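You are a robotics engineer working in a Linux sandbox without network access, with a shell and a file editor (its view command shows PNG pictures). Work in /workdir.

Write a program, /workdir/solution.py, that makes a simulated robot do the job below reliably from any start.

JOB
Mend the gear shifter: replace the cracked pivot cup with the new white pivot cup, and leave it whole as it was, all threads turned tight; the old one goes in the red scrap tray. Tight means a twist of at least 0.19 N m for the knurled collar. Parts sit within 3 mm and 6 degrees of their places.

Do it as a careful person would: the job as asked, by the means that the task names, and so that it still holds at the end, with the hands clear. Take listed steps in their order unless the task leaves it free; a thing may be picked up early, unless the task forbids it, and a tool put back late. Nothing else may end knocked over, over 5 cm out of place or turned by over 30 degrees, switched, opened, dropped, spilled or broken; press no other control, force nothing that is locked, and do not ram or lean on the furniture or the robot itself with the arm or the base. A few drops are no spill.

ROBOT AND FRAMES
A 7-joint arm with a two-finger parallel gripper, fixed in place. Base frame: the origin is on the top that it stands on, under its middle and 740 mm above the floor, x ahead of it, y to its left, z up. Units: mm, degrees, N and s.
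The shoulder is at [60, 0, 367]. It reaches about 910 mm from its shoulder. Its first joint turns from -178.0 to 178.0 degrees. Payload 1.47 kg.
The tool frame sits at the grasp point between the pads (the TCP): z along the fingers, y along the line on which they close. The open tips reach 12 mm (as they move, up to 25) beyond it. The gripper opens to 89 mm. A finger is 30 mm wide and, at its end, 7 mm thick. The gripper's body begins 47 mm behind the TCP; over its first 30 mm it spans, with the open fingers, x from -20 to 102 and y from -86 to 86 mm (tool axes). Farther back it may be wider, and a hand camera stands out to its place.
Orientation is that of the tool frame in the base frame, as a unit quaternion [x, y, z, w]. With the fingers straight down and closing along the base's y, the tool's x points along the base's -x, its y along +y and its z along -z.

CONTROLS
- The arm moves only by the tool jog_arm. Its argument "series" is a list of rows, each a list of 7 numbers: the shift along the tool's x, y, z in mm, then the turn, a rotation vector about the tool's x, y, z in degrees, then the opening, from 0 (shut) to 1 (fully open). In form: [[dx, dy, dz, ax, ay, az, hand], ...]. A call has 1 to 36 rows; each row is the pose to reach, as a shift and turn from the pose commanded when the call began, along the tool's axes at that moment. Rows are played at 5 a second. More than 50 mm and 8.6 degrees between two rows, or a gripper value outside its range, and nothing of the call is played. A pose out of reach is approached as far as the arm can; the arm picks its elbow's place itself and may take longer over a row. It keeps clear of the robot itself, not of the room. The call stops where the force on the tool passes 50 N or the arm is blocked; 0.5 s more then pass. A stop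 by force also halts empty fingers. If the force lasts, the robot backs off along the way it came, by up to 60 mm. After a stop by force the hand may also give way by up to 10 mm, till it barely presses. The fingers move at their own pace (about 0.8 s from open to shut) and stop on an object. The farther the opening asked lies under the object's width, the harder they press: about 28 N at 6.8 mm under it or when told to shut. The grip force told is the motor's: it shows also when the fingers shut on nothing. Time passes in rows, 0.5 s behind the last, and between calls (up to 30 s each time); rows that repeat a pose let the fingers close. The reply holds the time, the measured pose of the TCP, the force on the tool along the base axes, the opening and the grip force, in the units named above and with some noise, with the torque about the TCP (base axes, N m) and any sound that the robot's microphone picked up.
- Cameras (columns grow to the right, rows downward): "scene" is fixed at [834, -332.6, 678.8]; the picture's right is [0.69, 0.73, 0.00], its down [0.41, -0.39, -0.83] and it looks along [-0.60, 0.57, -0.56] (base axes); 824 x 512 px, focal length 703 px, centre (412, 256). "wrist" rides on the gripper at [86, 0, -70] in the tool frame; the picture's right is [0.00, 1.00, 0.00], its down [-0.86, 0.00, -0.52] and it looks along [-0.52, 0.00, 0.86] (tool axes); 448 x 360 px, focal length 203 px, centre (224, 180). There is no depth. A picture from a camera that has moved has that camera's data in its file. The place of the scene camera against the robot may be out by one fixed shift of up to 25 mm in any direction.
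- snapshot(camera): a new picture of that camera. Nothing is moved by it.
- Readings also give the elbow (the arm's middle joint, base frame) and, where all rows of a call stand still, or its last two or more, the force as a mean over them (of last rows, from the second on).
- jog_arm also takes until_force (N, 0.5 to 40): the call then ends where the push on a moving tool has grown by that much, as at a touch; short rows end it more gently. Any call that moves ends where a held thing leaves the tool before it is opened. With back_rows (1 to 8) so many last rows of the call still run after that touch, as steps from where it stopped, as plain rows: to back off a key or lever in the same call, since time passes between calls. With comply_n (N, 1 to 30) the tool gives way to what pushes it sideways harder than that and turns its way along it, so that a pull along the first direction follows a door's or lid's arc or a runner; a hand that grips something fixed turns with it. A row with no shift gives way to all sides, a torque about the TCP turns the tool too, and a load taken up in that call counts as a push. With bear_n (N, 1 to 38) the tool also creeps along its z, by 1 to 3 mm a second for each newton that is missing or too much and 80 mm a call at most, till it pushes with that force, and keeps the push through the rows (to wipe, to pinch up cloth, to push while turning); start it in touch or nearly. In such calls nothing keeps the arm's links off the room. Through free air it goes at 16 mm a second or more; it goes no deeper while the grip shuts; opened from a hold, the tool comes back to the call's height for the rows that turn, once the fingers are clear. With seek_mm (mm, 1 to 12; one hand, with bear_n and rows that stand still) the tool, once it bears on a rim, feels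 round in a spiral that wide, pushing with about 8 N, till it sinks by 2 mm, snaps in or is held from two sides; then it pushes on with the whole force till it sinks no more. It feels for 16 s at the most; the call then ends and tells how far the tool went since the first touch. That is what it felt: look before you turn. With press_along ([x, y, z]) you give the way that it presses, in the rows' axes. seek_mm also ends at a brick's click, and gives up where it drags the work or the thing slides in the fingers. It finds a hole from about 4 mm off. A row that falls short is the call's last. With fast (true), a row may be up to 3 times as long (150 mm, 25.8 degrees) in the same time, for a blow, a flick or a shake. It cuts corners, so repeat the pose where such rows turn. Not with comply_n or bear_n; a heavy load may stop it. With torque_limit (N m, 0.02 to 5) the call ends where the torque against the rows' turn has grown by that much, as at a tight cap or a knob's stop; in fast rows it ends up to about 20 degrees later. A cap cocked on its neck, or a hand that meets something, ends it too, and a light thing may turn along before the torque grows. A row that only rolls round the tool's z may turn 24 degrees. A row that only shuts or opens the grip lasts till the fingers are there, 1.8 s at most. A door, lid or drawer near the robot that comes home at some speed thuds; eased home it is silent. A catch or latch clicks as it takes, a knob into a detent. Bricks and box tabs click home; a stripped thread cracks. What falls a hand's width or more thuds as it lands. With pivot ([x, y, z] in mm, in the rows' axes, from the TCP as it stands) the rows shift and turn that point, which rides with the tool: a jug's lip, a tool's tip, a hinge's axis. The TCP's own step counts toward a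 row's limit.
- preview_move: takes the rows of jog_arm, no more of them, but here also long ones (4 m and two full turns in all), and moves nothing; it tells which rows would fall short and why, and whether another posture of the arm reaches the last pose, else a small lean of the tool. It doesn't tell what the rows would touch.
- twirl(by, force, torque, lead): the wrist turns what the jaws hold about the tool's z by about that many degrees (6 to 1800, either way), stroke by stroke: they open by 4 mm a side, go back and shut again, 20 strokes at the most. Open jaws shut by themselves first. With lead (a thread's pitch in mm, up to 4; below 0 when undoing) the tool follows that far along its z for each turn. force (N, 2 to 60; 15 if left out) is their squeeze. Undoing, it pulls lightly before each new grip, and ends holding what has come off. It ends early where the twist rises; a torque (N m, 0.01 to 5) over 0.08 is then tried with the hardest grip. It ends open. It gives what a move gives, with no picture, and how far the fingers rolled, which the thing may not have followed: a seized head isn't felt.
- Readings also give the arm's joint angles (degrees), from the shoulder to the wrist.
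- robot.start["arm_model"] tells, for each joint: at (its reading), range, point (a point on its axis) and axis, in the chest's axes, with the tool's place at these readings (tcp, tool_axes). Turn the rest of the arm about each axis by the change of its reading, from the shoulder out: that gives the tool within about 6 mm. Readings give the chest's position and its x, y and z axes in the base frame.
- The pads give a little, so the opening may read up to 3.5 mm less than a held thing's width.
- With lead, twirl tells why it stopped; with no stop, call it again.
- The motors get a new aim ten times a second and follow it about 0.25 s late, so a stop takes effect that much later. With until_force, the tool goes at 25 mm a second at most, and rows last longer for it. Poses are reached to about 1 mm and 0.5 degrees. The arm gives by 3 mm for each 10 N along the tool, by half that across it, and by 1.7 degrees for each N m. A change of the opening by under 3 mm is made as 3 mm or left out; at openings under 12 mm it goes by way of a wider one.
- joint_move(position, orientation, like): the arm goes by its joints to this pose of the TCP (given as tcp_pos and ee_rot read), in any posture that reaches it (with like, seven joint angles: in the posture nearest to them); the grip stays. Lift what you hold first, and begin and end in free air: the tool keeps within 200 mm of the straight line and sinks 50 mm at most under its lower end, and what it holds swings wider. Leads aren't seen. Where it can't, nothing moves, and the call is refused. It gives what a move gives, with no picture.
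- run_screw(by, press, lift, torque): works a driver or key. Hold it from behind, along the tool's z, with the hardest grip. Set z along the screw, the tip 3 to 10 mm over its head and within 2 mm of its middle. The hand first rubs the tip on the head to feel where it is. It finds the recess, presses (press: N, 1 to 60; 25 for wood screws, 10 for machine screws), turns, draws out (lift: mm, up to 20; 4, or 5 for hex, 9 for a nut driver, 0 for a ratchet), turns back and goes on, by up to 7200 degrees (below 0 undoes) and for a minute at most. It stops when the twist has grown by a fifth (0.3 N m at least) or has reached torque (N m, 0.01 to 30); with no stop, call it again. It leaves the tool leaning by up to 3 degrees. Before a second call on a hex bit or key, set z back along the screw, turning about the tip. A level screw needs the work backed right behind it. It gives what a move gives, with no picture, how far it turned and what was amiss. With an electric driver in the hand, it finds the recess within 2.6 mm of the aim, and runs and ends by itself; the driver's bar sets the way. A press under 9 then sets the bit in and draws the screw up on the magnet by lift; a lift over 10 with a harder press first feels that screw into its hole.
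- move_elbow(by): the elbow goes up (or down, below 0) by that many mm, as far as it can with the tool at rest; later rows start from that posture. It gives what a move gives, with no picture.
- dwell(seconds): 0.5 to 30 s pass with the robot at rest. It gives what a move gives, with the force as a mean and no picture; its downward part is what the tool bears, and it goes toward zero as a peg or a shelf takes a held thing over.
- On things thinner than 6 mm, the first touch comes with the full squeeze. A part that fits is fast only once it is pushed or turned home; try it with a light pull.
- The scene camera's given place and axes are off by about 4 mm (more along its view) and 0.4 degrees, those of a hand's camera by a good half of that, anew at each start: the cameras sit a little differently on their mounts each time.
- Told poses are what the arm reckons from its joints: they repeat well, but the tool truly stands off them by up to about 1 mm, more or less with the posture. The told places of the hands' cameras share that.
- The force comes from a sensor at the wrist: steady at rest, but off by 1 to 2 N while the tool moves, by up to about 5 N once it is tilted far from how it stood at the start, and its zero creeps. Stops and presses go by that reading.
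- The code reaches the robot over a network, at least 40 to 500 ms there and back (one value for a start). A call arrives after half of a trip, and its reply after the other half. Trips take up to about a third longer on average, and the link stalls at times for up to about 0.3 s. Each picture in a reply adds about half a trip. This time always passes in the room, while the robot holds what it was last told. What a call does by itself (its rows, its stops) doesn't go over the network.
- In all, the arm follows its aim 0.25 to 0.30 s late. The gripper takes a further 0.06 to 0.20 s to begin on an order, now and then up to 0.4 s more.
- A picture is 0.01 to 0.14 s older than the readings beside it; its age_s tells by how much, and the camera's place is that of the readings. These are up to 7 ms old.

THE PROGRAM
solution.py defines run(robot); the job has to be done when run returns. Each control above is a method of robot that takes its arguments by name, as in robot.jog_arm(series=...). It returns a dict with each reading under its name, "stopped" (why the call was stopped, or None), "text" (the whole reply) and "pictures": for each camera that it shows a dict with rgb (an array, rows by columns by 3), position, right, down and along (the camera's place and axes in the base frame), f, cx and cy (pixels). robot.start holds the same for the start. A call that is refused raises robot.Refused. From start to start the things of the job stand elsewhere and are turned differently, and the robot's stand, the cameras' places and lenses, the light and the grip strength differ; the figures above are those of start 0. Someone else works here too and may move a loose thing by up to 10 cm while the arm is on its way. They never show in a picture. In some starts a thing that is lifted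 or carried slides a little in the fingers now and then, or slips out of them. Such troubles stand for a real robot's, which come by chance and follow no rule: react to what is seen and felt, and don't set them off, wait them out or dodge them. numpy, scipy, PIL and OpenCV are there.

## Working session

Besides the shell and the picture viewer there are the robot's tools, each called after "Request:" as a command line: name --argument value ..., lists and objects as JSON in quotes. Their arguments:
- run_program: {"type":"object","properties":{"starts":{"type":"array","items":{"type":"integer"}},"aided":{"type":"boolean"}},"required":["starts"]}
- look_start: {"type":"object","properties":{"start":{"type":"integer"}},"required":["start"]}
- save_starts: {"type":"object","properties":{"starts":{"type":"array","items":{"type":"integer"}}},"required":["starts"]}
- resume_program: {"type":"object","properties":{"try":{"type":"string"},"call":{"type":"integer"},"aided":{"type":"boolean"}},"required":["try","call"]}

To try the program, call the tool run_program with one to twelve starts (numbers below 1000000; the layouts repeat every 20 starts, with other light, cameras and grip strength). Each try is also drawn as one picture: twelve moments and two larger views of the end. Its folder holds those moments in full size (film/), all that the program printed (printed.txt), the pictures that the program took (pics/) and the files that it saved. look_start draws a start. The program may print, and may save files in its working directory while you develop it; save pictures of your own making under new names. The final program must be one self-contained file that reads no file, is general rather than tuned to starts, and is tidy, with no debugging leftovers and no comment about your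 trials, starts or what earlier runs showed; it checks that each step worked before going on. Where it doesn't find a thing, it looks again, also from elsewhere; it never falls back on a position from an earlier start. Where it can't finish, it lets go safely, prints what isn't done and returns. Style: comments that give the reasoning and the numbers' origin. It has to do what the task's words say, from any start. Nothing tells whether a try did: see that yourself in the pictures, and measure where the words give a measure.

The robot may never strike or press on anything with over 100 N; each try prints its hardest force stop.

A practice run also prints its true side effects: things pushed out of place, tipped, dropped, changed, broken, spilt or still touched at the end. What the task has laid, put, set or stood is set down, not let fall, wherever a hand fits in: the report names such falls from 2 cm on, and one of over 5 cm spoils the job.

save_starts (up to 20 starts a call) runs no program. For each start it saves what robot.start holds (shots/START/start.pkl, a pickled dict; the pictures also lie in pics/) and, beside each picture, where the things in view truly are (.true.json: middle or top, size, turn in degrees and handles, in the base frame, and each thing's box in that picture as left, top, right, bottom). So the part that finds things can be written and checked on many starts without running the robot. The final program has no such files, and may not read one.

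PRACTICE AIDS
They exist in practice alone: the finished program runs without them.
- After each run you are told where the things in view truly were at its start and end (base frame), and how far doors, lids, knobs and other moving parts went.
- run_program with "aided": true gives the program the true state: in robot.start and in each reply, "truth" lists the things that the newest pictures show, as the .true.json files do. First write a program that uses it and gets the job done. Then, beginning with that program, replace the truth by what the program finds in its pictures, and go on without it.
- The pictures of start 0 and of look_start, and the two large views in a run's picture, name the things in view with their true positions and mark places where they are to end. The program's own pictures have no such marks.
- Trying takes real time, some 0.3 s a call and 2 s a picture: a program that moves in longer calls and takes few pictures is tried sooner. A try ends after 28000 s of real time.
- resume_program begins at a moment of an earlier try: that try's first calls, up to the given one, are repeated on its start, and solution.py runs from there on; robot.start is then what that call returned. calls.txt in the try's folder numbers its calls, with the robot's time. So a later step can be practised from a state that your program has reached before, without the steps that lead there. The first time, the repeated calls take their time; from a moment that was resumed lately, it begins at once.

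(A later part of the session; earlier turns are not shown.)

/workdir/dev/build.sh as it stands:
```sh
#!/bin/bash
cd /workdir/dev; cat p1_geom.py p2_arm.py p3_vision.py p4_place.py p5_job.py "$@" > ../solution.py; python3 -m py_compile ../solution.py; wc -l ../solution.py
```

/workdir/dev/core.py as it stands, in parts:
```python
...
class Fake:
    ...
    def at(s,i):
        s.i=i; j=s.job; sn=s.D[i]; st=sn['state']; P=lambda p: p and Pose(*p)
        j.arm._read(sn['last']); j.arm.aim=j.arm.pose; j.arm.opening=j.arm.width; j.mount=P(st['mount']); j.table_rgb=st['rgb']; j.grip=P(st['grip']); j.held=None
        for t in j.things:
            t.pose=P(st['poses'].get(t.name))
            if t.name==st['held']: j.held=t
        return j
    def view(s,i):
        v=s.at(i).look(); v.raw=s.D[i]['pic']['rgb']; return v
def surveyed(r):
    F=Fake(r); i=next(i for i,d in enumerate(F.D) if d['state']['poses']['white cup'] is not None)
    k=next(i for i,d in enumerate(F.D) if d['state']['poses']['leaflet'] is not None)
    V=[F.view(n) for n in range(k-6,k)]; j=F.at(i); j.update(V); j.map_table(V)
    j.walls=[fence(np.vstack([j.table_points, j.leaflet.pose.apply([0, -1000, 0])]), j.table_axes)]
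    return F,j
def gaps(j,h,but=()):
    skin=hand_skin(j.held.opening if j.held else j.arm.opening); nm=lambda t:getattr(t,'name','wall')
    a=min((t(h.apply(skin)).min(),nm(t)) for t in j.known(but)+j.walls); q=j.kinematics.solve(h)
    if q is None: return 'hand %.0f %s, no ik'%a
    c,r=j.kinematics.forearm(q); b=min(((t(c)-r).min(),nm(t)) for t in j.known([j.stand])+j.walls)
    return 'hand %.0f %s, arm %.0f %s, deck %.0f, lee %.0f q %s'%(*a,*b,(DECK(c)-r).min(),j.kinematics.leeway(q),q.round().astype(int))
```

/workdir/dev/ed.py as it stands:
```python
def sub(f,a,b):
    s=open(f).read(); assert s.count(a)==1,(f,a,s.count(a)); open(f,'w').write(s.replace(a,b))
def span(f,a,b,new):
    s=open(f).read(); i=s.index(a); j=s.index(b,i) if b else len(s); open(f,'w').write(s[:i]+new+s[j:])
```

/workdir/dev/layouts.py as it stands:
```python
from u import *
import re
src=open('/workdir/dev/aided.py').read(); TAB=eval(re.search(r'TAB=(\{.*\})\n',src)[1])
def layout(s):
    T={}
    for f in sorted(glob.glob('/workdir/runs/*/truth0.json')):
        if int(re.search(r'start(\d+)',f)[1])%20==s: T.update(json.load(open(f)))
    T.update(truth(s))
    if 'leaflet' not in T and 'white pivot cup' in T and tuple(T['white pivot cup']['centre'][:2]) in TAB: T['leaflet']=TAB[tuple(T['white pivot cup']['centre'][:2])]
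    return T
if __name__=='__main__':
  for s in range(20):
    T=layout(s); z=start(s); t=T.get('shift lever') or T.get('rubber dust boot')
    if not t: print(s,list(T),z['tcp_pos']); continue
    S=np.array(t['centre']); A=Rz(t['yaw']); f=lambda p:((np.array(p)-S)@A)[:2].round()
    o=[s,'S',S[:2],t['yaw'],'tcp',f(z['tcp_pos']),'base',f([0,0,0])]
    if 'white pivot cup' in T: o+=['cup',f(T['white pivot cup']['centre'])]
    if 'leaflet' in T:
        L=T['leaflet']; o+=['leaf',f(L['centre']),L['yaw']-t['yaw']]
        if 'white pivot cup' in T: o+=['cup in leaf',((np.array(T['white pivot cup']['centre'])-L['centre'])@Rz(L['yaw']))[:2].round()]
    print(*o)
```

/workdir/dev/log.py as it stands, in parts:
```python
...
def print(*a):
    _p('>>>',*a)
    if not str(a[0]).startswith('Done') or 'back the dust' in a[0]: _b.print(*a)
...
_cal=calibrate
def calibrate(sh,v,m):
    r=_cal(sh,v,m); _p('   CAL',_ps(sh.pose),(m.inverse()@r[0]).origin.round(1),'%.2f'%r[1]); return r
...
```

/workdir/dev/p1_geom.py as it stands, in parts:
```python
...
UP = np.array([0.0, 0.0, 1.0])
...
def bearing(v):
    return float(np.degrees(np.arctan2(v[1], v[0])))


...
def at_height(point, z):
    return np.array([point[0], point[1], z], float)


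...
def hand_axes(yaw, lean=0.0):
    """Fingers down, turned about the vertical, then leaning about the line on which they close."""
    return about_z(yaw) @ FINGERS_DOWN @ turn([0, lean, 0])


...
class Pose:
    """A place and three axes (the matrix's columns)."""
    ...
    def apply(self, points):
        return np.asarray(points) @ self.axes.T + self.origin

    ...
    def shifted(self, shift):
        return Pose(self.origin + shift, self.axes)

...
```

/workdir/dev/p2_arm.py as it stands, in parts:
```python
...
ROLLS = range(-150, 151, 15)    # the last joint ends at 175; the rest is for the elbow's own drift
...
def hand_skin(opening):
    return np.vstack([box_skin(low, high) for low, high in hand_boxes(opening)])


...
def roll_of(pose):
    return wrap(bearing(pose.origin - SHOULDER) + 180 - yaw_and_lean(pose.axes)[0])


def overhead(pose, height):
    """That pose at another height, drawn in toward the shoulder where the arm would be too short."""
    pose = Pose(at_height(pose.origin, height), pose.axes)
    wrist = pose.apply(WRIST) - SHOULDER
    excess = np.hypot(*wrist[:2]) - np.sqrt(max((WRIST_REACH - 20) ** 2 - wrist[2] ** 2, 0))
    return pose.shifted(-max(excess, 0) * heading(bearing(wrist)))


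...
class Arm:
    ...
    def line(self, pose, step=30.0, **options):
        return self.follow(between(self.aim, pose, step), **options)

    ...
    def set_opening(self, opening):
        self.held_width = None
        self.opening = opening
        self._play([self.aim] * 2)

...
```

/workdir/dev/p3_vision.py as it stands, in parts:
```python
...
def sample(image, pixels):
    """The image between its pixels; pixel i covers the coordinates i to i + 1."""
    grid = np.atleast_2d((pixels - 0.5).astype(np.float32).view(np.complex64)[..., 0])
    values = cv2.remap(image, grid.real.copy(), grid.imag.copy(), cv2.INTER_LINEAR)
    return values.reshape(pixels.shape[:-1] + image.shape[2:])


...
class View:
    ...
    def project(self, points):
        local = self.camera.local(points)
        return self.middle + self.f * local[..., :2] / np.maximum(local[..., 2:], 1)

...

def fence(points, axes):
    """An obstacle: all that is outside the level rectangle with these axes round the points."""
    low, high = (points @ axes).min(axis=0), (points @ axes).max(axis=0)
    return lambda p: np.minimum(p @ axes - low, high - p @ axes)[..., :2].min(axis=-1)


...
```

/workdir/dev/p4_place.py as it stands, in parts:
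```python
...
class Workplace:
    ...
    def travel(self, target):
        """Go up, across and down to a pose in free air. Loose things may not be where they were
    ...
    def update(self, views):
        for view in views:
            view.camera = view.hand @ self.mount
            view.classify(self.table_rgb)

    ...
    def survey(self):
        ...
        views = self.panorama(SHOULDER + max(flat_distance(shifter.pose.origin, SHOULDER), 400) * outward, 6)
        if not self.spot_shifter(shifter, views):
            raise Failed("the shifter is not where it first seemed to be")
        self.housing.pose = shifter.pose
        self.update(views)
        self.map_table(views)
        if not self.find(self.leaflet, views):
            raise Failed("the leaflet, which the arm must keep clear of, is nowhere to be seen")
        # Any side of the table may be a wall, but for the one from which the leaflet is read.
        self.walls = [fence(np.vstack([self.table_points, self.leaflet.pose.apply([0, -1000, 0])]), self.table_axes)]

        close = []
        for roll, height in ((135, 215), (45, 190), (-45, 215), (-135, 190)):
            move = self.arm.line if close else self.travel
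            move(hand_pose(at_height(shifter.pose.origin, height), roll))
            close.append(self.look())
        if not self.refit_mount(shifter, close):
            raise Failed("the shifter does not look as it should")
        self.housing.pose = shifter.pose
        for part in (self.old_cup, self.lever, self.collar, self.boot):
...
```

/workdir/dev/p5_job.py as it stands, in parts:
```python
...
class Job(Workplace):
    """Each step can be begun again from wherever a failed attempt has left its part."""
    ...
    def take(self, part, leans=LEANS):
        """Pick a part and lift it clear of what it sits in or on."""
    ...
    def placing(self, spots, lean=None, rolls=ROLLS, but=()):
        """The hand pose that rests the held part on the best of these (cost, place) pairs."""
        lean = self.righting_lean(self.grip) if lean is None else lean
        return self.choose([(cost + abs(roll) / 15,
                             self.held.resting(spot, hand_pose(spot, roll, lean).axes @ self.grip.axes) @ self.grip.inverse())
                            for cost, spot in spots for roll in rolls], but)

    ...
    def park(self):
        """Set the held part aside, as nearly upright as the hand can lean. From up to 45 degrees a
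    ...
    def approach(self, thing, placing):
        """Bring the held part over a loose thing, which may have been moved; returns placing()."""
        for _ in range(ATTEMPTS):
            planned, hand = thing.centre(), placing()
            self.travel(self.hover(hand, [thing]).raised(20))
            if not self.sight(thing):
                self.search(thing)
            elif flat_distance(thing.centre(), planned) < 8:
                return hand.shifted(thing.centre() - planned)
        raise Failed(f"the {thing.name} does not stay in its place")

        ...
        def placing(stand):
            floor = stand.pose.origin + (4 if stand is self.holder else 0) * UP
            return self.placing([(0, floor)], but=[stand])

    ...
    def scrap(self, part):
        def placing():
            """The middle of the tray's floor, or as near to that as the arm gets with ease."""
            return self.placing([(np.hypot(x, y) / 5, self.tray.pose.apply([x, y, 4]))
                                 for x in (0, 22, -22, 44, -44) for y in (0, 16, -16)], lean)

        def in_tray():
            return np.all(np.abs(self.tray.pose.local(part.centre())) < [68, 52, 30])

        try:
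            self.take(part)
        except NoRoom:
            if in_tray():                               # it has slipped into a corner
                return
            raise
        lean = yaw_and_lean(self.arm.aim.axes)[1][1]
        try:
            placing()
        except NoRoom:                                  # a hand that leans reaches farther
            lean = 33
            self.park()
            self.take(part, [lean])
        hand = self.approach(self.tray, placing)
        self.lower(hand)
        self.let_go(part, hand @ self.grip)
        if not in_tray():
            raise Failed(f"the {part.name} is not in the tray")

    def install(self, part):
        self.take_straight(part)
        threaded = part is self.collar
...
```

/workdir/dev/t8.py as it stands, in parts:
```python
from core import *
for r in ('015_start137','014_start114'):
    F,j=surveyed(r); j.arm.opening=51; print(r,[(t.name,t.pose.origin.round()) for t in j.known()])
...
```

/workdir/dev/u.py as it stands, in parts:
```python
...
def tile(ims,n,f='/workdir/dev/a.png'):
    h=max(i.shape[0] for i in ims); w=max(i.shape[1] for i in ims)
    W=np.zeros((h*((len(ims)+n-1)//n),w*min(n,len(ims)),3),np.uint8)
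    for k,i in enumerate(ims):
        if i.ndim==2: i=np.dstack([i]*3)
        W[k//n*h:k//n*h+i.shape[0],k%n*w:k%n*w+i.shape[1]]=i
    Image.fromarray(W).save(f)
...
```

View /workdir/dev/a.png

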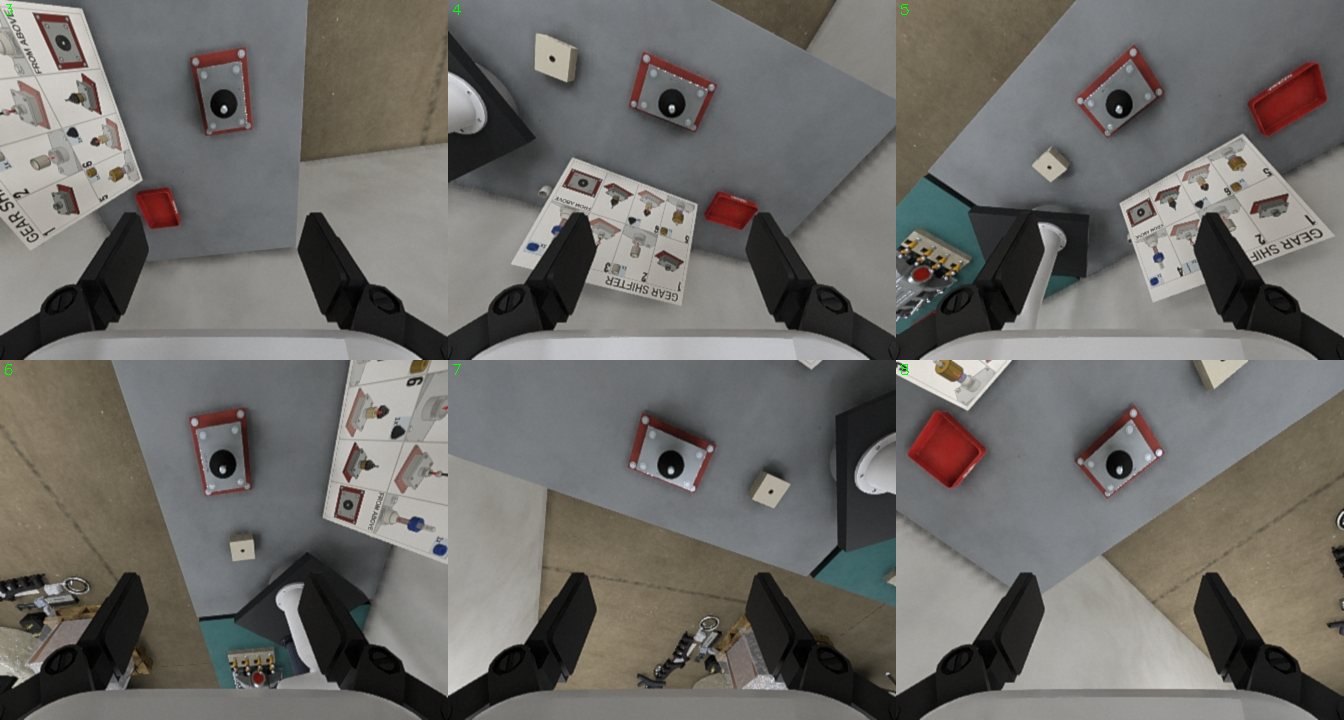

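```bash
cd /workdir/dev; cat > t9.py <<'E'
from core import *
ims=[]
for r in ('015_start137','013_start67','014_start114','015_start135','015_start70','015_start128'):
    F,j=surveyed(r); k=next(i for i,d in enumerate(F.D) if d['state']['poses']['leaflet'] is not None)
    edge=j.table_edge; cup=j.new_cup.pose.origin; V=[F.view(n) for n in range(k-6,k)]; F.at(k+4); j.update(V)
    P=j.table_points@j.table_axes; lo,hi=P.min(0),P.max(0); print(r,(hi-lo)[:2].round(),'cup to edge %.0f'%edge(cup))
    row=[]
    for ax,e,sg in ((0,lo,-1),(0,hi,1),(1,lo,-1),(1,hi,1)):
        t=np.linspace(lo[1-ax],hi[1-ax],300); d=np.arange(-50,50,.5); G=np.zeros((len(d),len(t),3)); G[...,1-ax]=t; G[...,ax]=e[ax]+sg*d[:,None]; G=G@j.table_axes.T
        best=np.zeros(G.shape[:2]); im=np.zeros(G.shape)
        for v in V:
            p=v.project(G); w=sample(v.free,p); im+=w[...,None]*sample(v.rgb,p); best+=w
        im=(im/(best[...,None]+1e-6)).astype(np.uint8); im[100,::4]=(255,0,0); im[120,::8]=(0,255,0); im[140,::8]=(0,255,0); ims.append(im)
tile(ims,4)
E
python3 t9.py
```

```text
015_start137 [ 695. 1190.] cup to edge 82
013_start67 [1174.  688.] cup to edge 128
014_start114 [697. 979.] cup to edge 88
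015_start135 [1170.  686.] cup to edge 285
015_start70 [694. 977.] cup to edge 346
015_start128 [ 676. 1181.] cup to edge 274
```

View /workdir/dev/a.png

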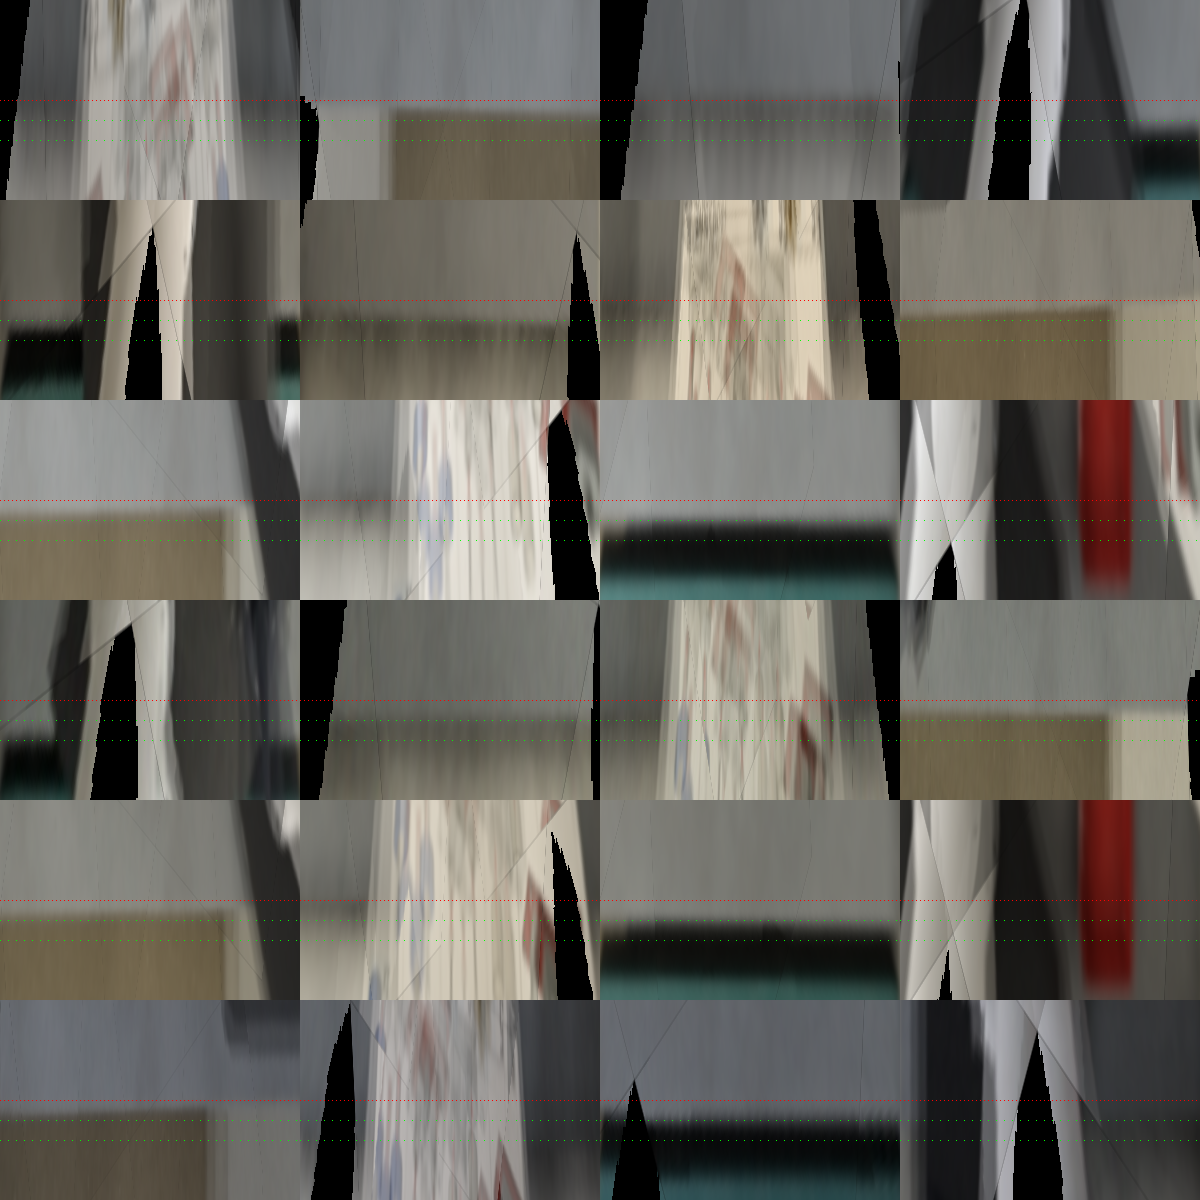

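```bash
cd /workdir/dev; cat > t9.py <<'E'
from core import *
ims=[]
for r in ('015_start137','013_start67','014_start114','015_start135','015_start70','015_start128'):
    F,j=surveyed(r); k=next(i for i,d in enumerate(F.D) if d['state']['poses']['leaflet'] is not None)
    edge=j.table_edge; cup=j.new_cup.pose.origin; V=[F.view(n) for n in range(k-6,k)]; F.at(k+4); j.update(V)
    P=j.table_points@j.table_axes; lo,hi=P.min(0),P.max(0); print(r,(hi-lo)[:2].round(),'cup to edge %.0f'%edge(cup), 'leaflet to edge %.0f'%edge(j.leaflet.pose.apply(j.leaflet.points)).min())
    for ax,e,sg in ((0,lo,-1),(0,hi,1),(1,lo,-1),(1,hi,1)):
        t=np.linspace(lo[1-ax]-2500,hi[1-ax]+2500,300); d=np.arange(-100,100,1); G=np.zeros((len(d),len(t),3)); G[...,1-ax]=t; G[...,ax]=e[ax]+sg*d[:,None]; G=G@j.table_axes.T-740*UP
        best=np.zeros(G.shape[:2]); im=np.zeros(G.shape)
        for v in V:
            p=v.project(G); w=sample(v.free,p); im+=w[...,None]*sample(v.rgb,p); best+=w
        im=(im/(best[...,None]+1e-6)).astype(np.uint8); im[100,::4]=(255,0,0); im[120,::8]=(0,255,0); im[140,::8]=(0,255,0); ims.append(im)
tile(ims,4)
E
python3 t9.py
```

```text
015_start137 [ 695. 1190.] cup to edge 82 leaflet to edge 15
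013_start67 [1174.  688.] cup to edge 128 leaflet to edge 13
014_start114 [697. 979.] cup to edge 88 leaflet to edge 75
015_start135 [1170.  686.] cup to edge 285 leaflet to edge 51
015_start70 [694. 977.] cup to edge 346 leaflet to edge 54
015_start128 [ 676. 1181.] cup to edge 274 leaflet to edge 4
```

View /workdir/dev/a.png

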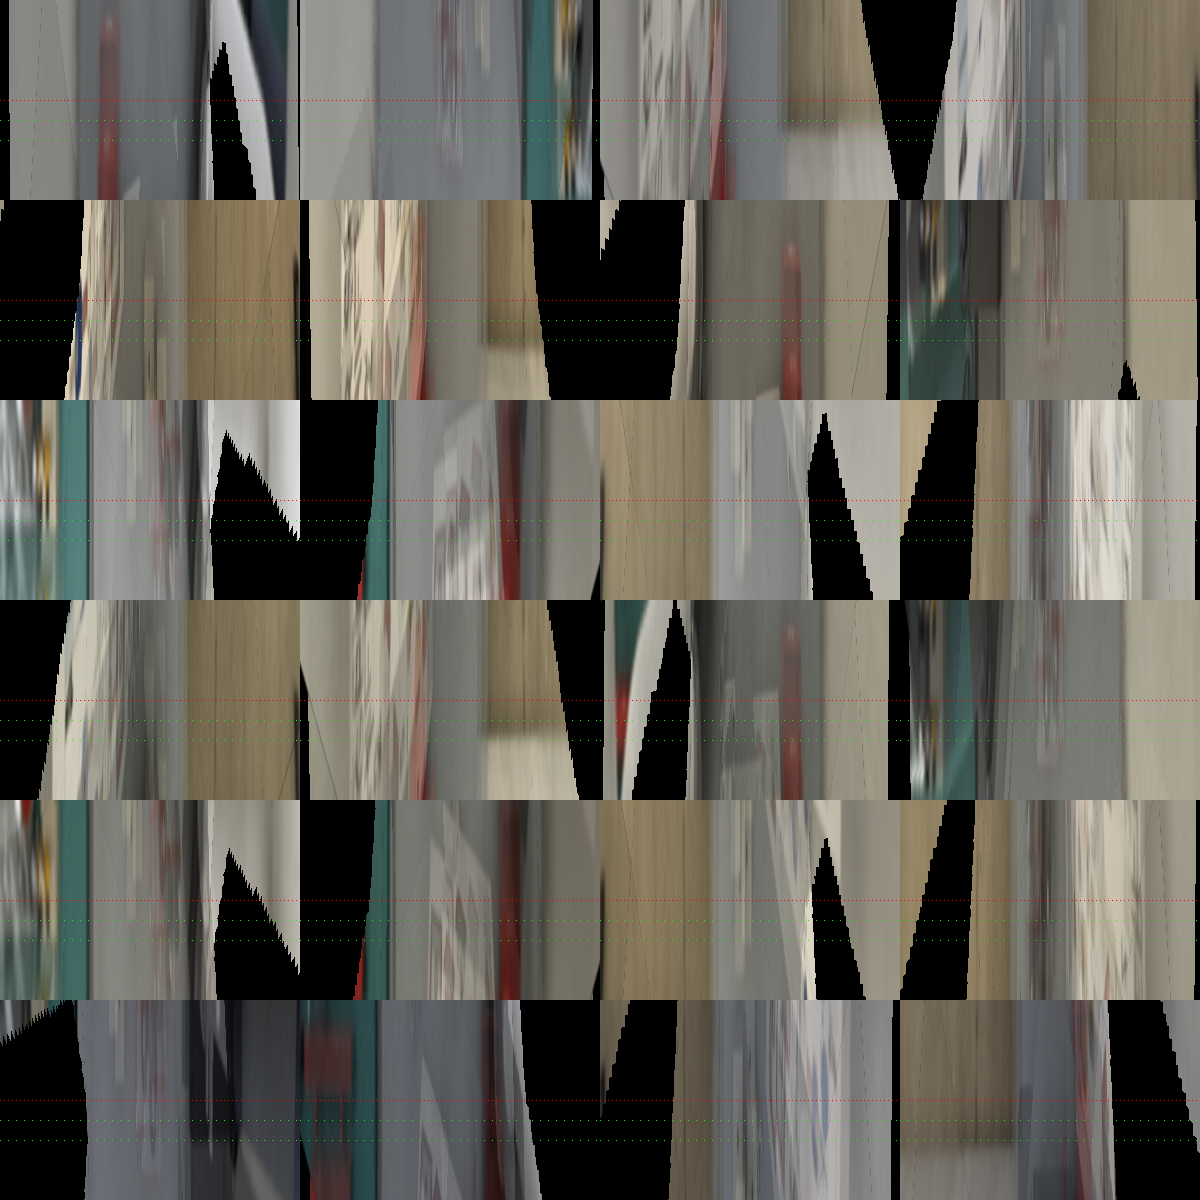

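```bash
cd /workdir/dev; cat > t9.py <<'E'
from core import *
F,j=surveyed('015_start137'); P=j.table_points@j.table_axes; lo=P.min(0); n=-j.table_axes[:,0]; print(n,lo)
cup=j.new_cup.pose.origin; w=cup+n*j.table_edge(cup); print('wall point',w,bearing(n))
h=Pose(at_height(w-50*n,330),hand_axes(bearing(n)+180,45)); j.arm.opening=0; print(gaps(j,h),roll_of(h))
open('probe.py','w').write(f'''
def run(robot):
    j=Job(robot); a=j.arm; n=np.array({n.tolist()}); w=np.array({w.tolist()})
    a.line(overhead(a.aim,480)); a.set_opening(0.)
    h=Pose(at_height(w-50*n,430),hand_axes(bearing(n)+180,45))
    j.travel(h.shifted(-60*n)); a.line(h)
    print(a.line(h.shifted(110*n),step=3.1,until_force=3), a.joints)
    print('wall beyond estimate',((a.pose.apply(hand_skin(0))-w)@n).max())
    a.line(h)
''')
E
python3 t9.py && ./build.sh probe.py
```

```text
[-0.7  -0.71 -0.  ] [ -291.99 -1073.68     0.  ]
wall point [ -66.21 -345.46    0.  ] -134.7407455444336
hand 13 wall, arm 83 wall, deck 300, lee 31 q [-98 -57   4 174 -44  35  70] 28.37675790594423
1506 ../solution.py
```

Request:
run_program --starts '[137]' --aided true

```text
start 137: the program ran to its end; ended at 16 s after 8 calls; force stops 0; side effects: none; picture: runs/016_start137/film.png
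truly, at the start (base frame, mm): white pivot cup middle [-6.0, -284.0, 15.0], turned 104.0 degrees; shift lever middle [481.0, -184.0, 102.0], turned 135.0 degrees; rubber dust boot middle [481.0, -184.0, 121.0], turned 135.0 degrees; knurled collar middle [481.0, -184.0, 94.0], turned 135.0 degrees; scrap top [516.0, -601.0, 4.0], turned 135.0 degrees; leaflet middle [210.0, -443.0, 133.0], turned 132.0 degrees; red scrap tray middle [516.0, -601.0, 15.0], turned 135.0 degrees
truly, at the end (base frame, mm): white pivot cup middle [-6.0, -284.0, 15.0], turned 104.0 degrees; shift lever middle [481.0, -184.0, 102.0], turned 135.0 degrees; rubber dust boot middle [481.0, -184.0, 121.0], turned 135.0 degrees; knurled collar middle [481.0, -184.0, 94.0], turned 135.0 degrees; scrap top [516.0, -601.0, 4.0], turned 135.0 degrees; leaflet middle [210.0, -443.0, 133.0], turned 132.0 degrees
True [-37.6 -69.4 -31.  152.8 -73.5  87.8  83.2]
wall beyond estimate 17.596851971111786
```

```bash
cd /workdir/dev; cat > e1.py <<'E'
from ed import *
span('p3_vision.py','def fence(','def calibrate(','''def fence(points, axes, margin=0):
    """An obstacle: all that is outside the level rectangle with these axes round the points."""
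    low, high = (points @ axes).min(axis=0) - margin, (points @ axes).max(axis=0) + margin
    return lambda p: np.minimum(p @ axes - low, high - p @ axes)[..., :2].min(axis=-1)


''')
span('p4_place.py','        # Any side of the table','        close = []','''        # A wall may stand at any side of the table but the one from which the leaflet is read.
        # By touch, it is at least 12 mm beyond the end of the table's even grey.
        reader = self.leaflet.pose.apply([0, -1000, 0])
        self.walls = [fence(np.vstack([self.table_points, reader]), self.table_axes, 12)]

''')
sub('p5_job.py','''        try:
            placing()
        except NoRoom:                                  # a hand that leans reaches farther
            lean = 33
            self.park()
            self.take(part, [lean])
        hand = self.approach(self.tray, placing)
''','''        try:
            hand = self.approach(self.tray, placing)
        except NoRoom:                                  # a hand that leans reaches farther
            lean = 33
            self.park()
            self.take(part, [lean])
            hand = self.approach(self.tray, placing)
''')
sub('p5_job.py','for y in (0, 16, -16)], lean)','for y in (0, 16, -16)], lean, ROLLS[::2])')
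sub('core.py','j.table_axes)]\n    return F,j','j.table_axes,12)]\n    return F,j')
sub('t7.py','j.table_axes)]','j.table_axes,12)]')
E
python3 e1.py; python3 t7.py 17 7 10; ./build.sh log.py
```

```text
10 015_start70 cup [428 -84  45] roll 0 lean 0 tight 0 q [-13  23   0 146   0  10   0] 0.3s
              tray [243 266  49] roll 75 lean 0 tight 17 q [ 55  18   0 157   0   5  75][-22.  -0.  49.] 8.1s
17 015_start137 cup [ -15 -282   43] roll 119 lean -25 tight 14 q [-114   18    3  155   99   22   15] 4.7s
              tray [ 484 -569   49] roll -15 lean 0 tight 64 q [-53  75   0  44   0  61 -15][-44.  -0.  49.] 7.8s
7 013_start67 cup [ 216 -257   43] roll 119 lean -25 tight 2 q [-68  19   4 154  98  22  17] 3.4s
              tray [ 764 -144   49] roll 75 lean 0 tight 23 q [-12  81   0  33   0  66  75][ 22. -16.  49.] 8.4s
1587 ../solution.py
```

Request:
run_program --starts '[128,137,143,144,145,146,147,154,155,156,157,158]' --aided true

```text
start 128: the program ran to its end; ended at 343 s after 152 calls; force stops 0; side effects: none; picture: runs/017_start128/film.png
truly, at the start (base frame, mm): white pivot cup middle [91.0, -697.0, 15.0], turned -178.0 degrees; shift lever middle [-10.0, -380.0, 102.0], turned -90.0 degrees; rubber dust boot middle [-10.0, -380.0, 121.0], turned -90.0 degrees; knurled collar middle [-10.0, -380.0, 94.0], turned -90.0 degrees; scrap top [260.0, -60.0, 4.0], turned -90.0 degrees; leaflet middle [337.0, -400.0, 133.0], turned -99.0 degrees
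truly, at the end (base frame, mm): white pivot cup middle [91.0, -697.0, 15.0], turned -178.0 degrees; shift lever middle [9.0, -649.0, 68.0], turned -84.0 degrees; blue seat ring middle [9.0, -649.0, 67.0], turned -84.0 degrees; rubber dust boot middle [148.0, -373.0, 21.0], turned -36.0 degrees; knurled collar middle [-112.0, -574.0, 18.0], turned -4.0 degrees; cracked pivot cup middle [155.0, -204.0, 15.0], turned -40.0 degrees; scrap top [260.0, -60.0, 4.0], turned -90.0 degrees; leaflet middle [337.0, -400.0, 133.0], turned -99.0 degrees; red scrap tray middle [260.0, -60.0, 15.0], turned -90.0 degrees
Attempt 1 failed: the arm fell short (stopped in row 16: the arm was blocked (upper arm on something outside); the commanded pose is now the measured one).
Attempt 2 failed: the arm fell short (stopped in row 3: the arm was blocked (upper arm on something outside); the commanded pose is now the measured one).
Attempt 3 failed: the arm fell short (stopped in row 3: the arm was blocked (upper arm on something outside); the commanded pose is now the measured one).
Attempt 4 failed: the arm fell short (stopped in row 4: the arm was blocked (upper arm on something outside); the commanded pose is now the measured one).
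Attempt 5 failed: the arm fell short (stopped in row 13: the arm was blocked (upper arm on something outside); the commanded pose is now the measured one).
Not done: put the cracked cup in the scrap tray; put in the white cup; put back the lever with its seat ring; screw the collar on tight; put back the dust boot.
cpu 19 snaps 21

start 137: the program ran to its end; ended at 625 s after 289 calls; force stops 0; side effects: none; picture: runs/017_start137/film.png
truly, at the start (base frame, mm): white pivot cup middle [-6.0, -284.0, 15.0], turned 104.0 degrees; shift lever middle [481.0, -184.0, 102.0], turned 135.0 degrees; rubber dust boot middle [481.0, -184.0, 121.0], turned 135.0 degrees; knurled collar middle [481.0, -184.0, 94.0], turned 135.0 degrees; scrap top [516.0, -601.0, 4.0], turned 135.0 degrees; leaflet middle [210.0, -443.0, 133.0], turned 132.0 degrees; red scrap tray middle [516.0, -601.0, 15.0], turned 135.0 degrees
truly, at the end (base frame, mm): shift lever middle [481.0, -184.0, 102.0], turned 135.0 degrees; rubber dust boot middle [481.0, -184.0, 121.0], turned 136.0 degrees; knurled collar middle [481.0, -184.0, 94.0], turned 0.0 degrees; cracked pivot cup middle [486.0, -571.0, 19.0], turned 105.0 degrees; lever holder middle [276.0, -7.0, 20.0], turned 135.0 degrees; leaflet middle [210.0, -443.0, 133.0], turned 132.0 degrees
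Done: put back the dust boot.
cpu 41 snaps 42

start 143: the program ran to its end; ended at 534 s after 257 calls; force stops 0; side effects: none; picture: runs/017_start143/film.png
truly, at the start (base frame, mm): white pivot cup middle [670.0, -259.0, 15.0], turned 41.0 degrees; shift lever middle [262.0, -134.0, 102.0], turned -45.0 degrees; rubber dust boot middle [262.0, -134.0, 121.0], turned -45.0 degrees; knurled collar middle [262.0, -134.0, 94.0], turned -45.0 degrees; scrap top [226.0, 283.0, 4.0], turned -45.0 degrees; leaflet middle [510.0, 3.0, 133.0], turned -49.0 degrees; red scrap tray middle [226.0, 283.0, 15.0], turned -45.0 degrees
truly, at the end (base frame, mm): shift lever middle [262.0, -135.0, 102.0], turned -45.0 degrees; rubber dust boot middle [262.0, -135.0, 121.0], turned -47.0 degrees; knurled collar middle [262.0, -134.0, 94.0], turned -176.0 degrees; cracked pivot cup middle [245.0, 265.0, 19.0], turned -16.0 degrees; scrap top [226.0, 283.0, 4.0], turned -45.0 degrees; leaflet middle [510.0, 3.0, 133.0], turned -49.0 degrees; lever holder middle [467.0, -311.0, 20.0], turned -45.0 degrees
Done: put back the dust boot.
cpu 26 snaps 35

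start 144: the program ran to its end; ended at 631 s after 283 calls; force stops 0; side effects: none; picture: runs/017_start144/film.png
truly, at the start (base frame, mm): white pivot cup middle [205.0, -513.0, 15.0], turned 29.0 degrees; shift lever middle [-10.0, -380.0, 102.0], turned -90.0 degrees; rubber dust boot middle [-10.0, -380.0, 121.0], turned -90.0 degrees; knurled collar middle [-10.0, -380.0, 94.0], turned -90.0 degrees; scrap top [260.0, -60.0, 4.0], turned -90.0 degrees; leaflet middle [366.0, -404.0, 133.0], turned -93.0 degrees; lever holder middle [10.0, -650.0, 20.0], turned -90.0 degrees
truly, at the end (base frame, mm): shift lever middle [-10.0, -380.0, 102.0], turned -90.0 degrees; rubber dust boot middle [-10.0, -380.0, 121.0], turned -91.0 degrees; knurled collar middle [-10.0, -380.0, 94.0], turned 132.0 degrees; lever holder middle [10.0, -650.0, 20.0], turned -90.0 degrees; leaflet middle [366.0, -404.0, 133.0], turned -93.0 degrees
Attempt 1 failed: the arm fell short (stopped in row 17: the arm was blocked (upper arm on something outside); the commanded pose is now the measured one).
Attempt 2 failed: the arm fell short (stopped in row 10: the arm was blocked (upper arm on something outside); the commanded pose is now the measured one).
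Attempt 3 failed: the arm fell short (stopped in row 5: the arm was blocked (upper arm on something outside); the commanded pose is now the measured one).
Attempt 4 failed: the arm fell short (stopped in row 5: the arm was blocked (upper arm on something outside); the commanded pose is now the measured one).
Done: put back the dust boot.
cpu 30 snaps 38

start 145: the program ran to its end; ended at 697 s after 321 calls; force stops 0; side effects: none; picture: runs/017_start145/film.png
truly, at the start (base frame, mm): white pivot cup middle [330.0, 108.0, 15.0], turned 102.0 degrees; shift lever middle [470.0, 210.0, 102.0], turned 180.0 degrees; rubber dust boot middle [470.0, 210.0, 121.0], turned 180.0 degrees; knurled collar middle [470.0, 210.0, 94.0], turned 180.0 degrees; scrap top [790.0, -60.0, 4.0], turned 180.0 degrees; leaflet middle [457.0, -132.0, 133.0], turned -168.0 degrees
truly, at the end (base frame, mm): shift lever middle [470.0, 210.0, 102.0], turned 174.0 degrees; rubber dust boot middle [470.0, 210.0, 121.0], turned 179.0 degrees; knurled collar middle [470.0, 210.0, 94.0], turned 49.0 degrees; cracked pivot cup middle [769.0, -60.0, 19.0], turned 148.0 degrees; scrap top [790.0, -60.0, 4.0], turned 180.0 degrees; lever holder middle [201.0, 190.0, 20.0], turned -179.0 degrees; leaflet middle [457.0, -132.0, 133.0], turned -168.0 degrees
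Attempt 1 failed: the lever caught on its way down.
Attempt 2 failed: the lever caught on its way down.
Attempt 3 failed: the part slipped out of the fingers.
Done: put back the dust boot.
cpu 31 snaps 46

start 146: the program ran to its end; ended at 727 s after 335 calls; force stops 0; side effects: none; picture: runs/017_start146/film.png
truly, at the start (base frame, mm): white pivot cup middle [137.0, -495.0, 15.0], turned 123.0 degrees; shift lever middle [-10.0, -380.0, 102.0], turned -90.0 degrees; rubber dust boot middle [-10.0, -380.0, 121.0], turned -90.0 degrees; knurled collar middle [-10.0, -380.0, 94.0], turned -90.0 degrees; scrap top [260.0, -60.0, 4.0], turned -90.0 degrees; leaflet middle [312.0, -489.0, 133.0], turned -89.0 degrees
truly, at the end (base frame, mm): shift lever middle [-10.0, -380.0, 102.0], turned -90.0 degrees; rubber dust boot middle [-10.0, -380.0, 121.0], turned -151.0 degrees; knurled collar middle [-10.0, -380.0, 94.0], turned 133.0 degrees; cracked pivot cup middle [280.0, -81.0, 19.0], turned 18.0 degrees; lever holder middle [10.0, -650.0, 20.0], turned -90.0 degrees; leaflet middle [312.0, -489.0, 133.0], turned -89.0 degrees
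Attempt 1 failed: the arm fell short (stopped in row 17: the arm was blocked (upper arm on something outside); the commanded pose is now the measured one).
Attempt 2 failed: the arm fell short (stopped in row 10: the arm was blocked (upper arm on something outside); the commanded pose is now the measured one).
Attempt 1 failed: the part slipped out of the fingers.
Done: put back the dust boot.
cpu 38 snaps 50

start 147: the program ran to its end; ended at 995 s after 523 calls; force stops 0; side effects: none; picture: runs/017_start147/film.png
truly, at the start (base frame, mm): white pivot cup middle [227.0, -255.0, 15.0], turned 160.0 degrees; shift lever middle [470.0, 110.0, 102.0], turned 180.0 degrees; rubber dust boot middle [470.0, 110.0, 121.0], turned 180.0 degrees; knurled collar middle [470.0, 110.0, 94.0], turned 180.0 degrees; scrap top [790.0, -160.0, 4.0], turned 180.0 degrees; leaflet middle [486.0, -268.0, 133.0], turned -178.0 degrees
truly, at the end (base frame, mm): shift lever middle [470.0, 110.0, 102.0], turned -179.0 degrees; rubber dust boot middle [470.0, 110.0, 121.0], turned 180.0 degrees; cracked pivot cup middle [792.0, -159.0, 19.0], turned 138.0 degrees; scrap top [790.0, -160.0, 4.0], turned 180.0 degrees; lever holder middle [200.0, 90.0, 20.0], turned 180.0 degrees; leaflet middle [486.0, -268.0, 133.0], turned -178.0 degrees
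Attempt 1 failed: the arm fell short (out of reach).
Attempt 1 failed: the hand has no room there.
Attempt 2 failed: the hand has no room there.
Done: put back the dust boot.
cpu 69 snaps 114

start 154: the program ran to its end; ended at 539 s after 275 calls; force stops 0; side effects: none; picture: runs/017_start154/film.png
truly, at the start (base frame, mm): white pivot cup middle [739.0, -33.0, 15.0], turned 51.0 degrees; shift lever middle [262.0, -134.0, 102.0], turned -45.0 degrees; rubber dust boot middle [262.0, -134.0, 121.0], turned -45.0 degrees; knurled collar middle [262.0, -134.0, 94.0], turned -45.0 degrees; scrap top [226.0, 283.0, 4.0], turned -45.0 degrees; lever holder middle [467.0, -311.0, 20.0], turned -45.0 degrees
truly, at the end (base frame, mm): shift lever middle [262.0, -135.0, 102.0], turned -45.0 degrees; rubber dust boot middle [262.0, -135.0, 121.0], turned -47.0 degrees; knurled collar middle [262.0, -134.0, 94.0], turned -176.0 degrees; cracked pivot cup middle [227.0, 285.0, 19.0], turned 48.0 degrees; scrap top [226.0, 283.0, 4.0], turned -45.0 degrees; leaflet middle [493.0, 88.0, 133.0], turned -42.0 degrees; lever holder middle [467.0, -311.0, 20.0], turned -45.0 degrees
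Done: put back the dust boot.
cpu 29 snaps 38

start 155: the program ran to its end; ended at 630 s after 322 calls; force stops 0; side effects: none; picture: runs/017_start155/film.png
truly, at the start (base frame, mm): white pivot cup middle [267.0, 133.0, 15.0], turned -78.0 degrees; shift lever middle [254.0, 410.0, 102.0], turned -135.0 degrees; rubber dust boot middle [254.0, 410.0, 121.0], turned -135.0 degrees; knurled collar middle [254.0, 410.0, 94.0], turned -135.0 degrees; scrap top [672.0, 446.0, 4.0], turned -135.0 degrees; lever holder middle [78.0, 205.0, 20.0], turned -135.0 degrees
truly, at the end (base frame, mm): shift lever middle [255.0, 411.0, 102.0], turned -130.0 degrees; rubber dust boot middle [255.0, 410.0, 121.0], turned -136.0 degrees; knurled collar middle [254.0, 410.0, 94.0], turned 77.0 degrees; cracked pivot cup middle [642.0, 416.0, 19.0], turned -164.0 degrees; scrap top [672.0, 446.0, 4.0], turned -135.0 degrees; lever holder middle [78.0, 205.0, 20.0], turned -135.0 degrees; leaflet middle [499.0, 172.0, 133.0], turned -134.0 degrees
Attempt 1 failed: the part slipped out of the fingers.
Done: put back the dust boot.
cpu 35 snaps 52

start 156: the program ran to its end; ended at 315 s after 152 calls; force stops 0; side effects: pressed on wally+ with the arm or base; picture: runs/017_start156/film.png
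truly, at the start (base frame, mm): white pivot cup middle [95.0, -614.0, 15.0], turned 98.0 degrees; shift lever middle [-10.0, -380.0, 102.0], turned -90.0 degrees; rubber dust boot middle [-10.0, -380.0, 121.0], turned -90.0 degrees; knurled collar middle [-10.0, -380.0, 94.0], turned -90.0 degrees; scrap top [260.0, -60.0, 4.0], turned -90.0 degrees
truly, at the end (base frame, mm): white pivot cup middle [95.0, -614.0, 15.0], turned 98.0 degrees; shift lever middle [10.0, -650.0, 68.0], turned -84.0 degrees; blue seat ring middle [10.0, -650.0, 67.0], turned -84.0 degrees; rubber dust boot middle [-112.0, -572.0, 21.0], turned -96.0 degrees; knurled collar middle [148.0, -314.0, 18.0], turned 28.0 degrees; cracked pivot cup middle [160.0, -198.0, 15.0], turned -38.0 degrees; scrap top [260.0, -60.0, 4.0], turned -90.0 degrees; leaflet middle [310.0, -400.0, 133.0], turned -99.0 degrees; red scrap tray middle [260.0, -60.0, 15.0], turned -90.0 degrees
Attempt 1 failed: the arm fell short (stopped in row 18: the arm was blocked (upper arm on something outside); the commanded pose is now the measured one).
Attempt 2 failed: the arm fell short (stopped in row 3: the arm was blocked (upper arm on something outside); the commanded pose is now the measured one).
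Attempt 3 failed: the arm fell short (stopped in row 4: the arm was blocked (upper arm on something outside); the commanded pose is now the measured one).
Attempt 4 failed: the arm fell short (stopped in row 11: the arm was blocked (upper arm on something outside); the commanded pose is now the measured one).
Attempt 5 failed: the arm fell short (stopped in row 6: the arm was blocked (upper arm on something outside); the commanded pose is now the measured one).
Not done: put the cracked cup in the scrap tray; put in the white cup; put back the lever with its seat ring; screw the collar on tight; put back the dust boot.
cpu 18 snaps 21

start 157: the program ran to its end; ended at 580 s after 289 calls; force stops 0; side effects: none; picture: runs/017_start157/film.png
truly, at the start (base frame, mm): shift lever middle [481.0, -184.0, 102.0], turned 135.0 degrees; rubber dust boot middle [481.0, -184.0, 121.0], turned 135.0 degrees; knurled collar middle [481.0, -184.0, 94.0], turned 135.0 degrees; scrap top [516.0, -601.0, 4.0], turned 135.0 degrees; lever holder middle [276.0, -7.0, 20.0], turned 135.0 degrees
truly, at the end (base frame, mm): shift lever middle [481.0, -184.0, 102.0], turned 135.0 degrees; rubber dust boot middle [481.0, -184.0, 121.0], turned 135.0 degrees; knurled collar middle [481.0, -184.0, 94.0], turned 2.0 degrees; cracked pivot cup middle [486.0, -570.0, 19.0], turned 105.0 degrees; scrap top [516.0, -601.0, 4.0], turned 135.0 degrees; lever holder middle [276.0, -7.0, 20.0], turned 135.0 degrees; leaflet middle [210.0, -443.0, 133.0], turned 132.0 degrees
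Done: put back the dust boot.
cpu 40 snaps 42

start 158: the program ran to its end; ended at 499 s after 254 calls; force stops 0; side effects: none; picture: runs/017_start158/film.png
truly, at the start (base frame, mm): white pivot cup middle [376.0, 209.0, 15.0], turned 114.0 degrees; shift lever middle [380.0, 90.0, 102.0], turned 0.0 degrees; rubber dust boot middle [380.0, 90.0, 121.0], turned 0.0 degrees; knurled collar middle [380.0, 90.0, 94.0], turned 0.0 degrees; scrap top [60.0, 360.0, 4.0], turned 0.0 degrees; red scrap tray middle [60.0, 360.0, 15.0], turned 0.0 degrees; leaflet middle [506.0, 388.0, 133.0], turned 14.0 degrees
truly, at the end (base frame, mm): shift lever middle [380.0, 90.0, 102.0], turned 1.0 degrees; rubber dust boot middle [380.0, 90.0, 121.0], turned -1.0 degrees; knurled collar middle [380.0, 90.0, 94.0], turned -134.0 degrees; cracked pivot cup middle [59.0, 362.0, 19.0], turned 74.0 degrees; scrap top [60.0, 360.0, 4.0], turned 0.0 degrees; leaflet middle [506.0, 388.0, 133.0], turned 14.0 degrees; lever holder middle [650.0, 110.0, 20.0], turned 0.0 degrees
Done: put back the dust boot.
cpu 21 snaps 35
```

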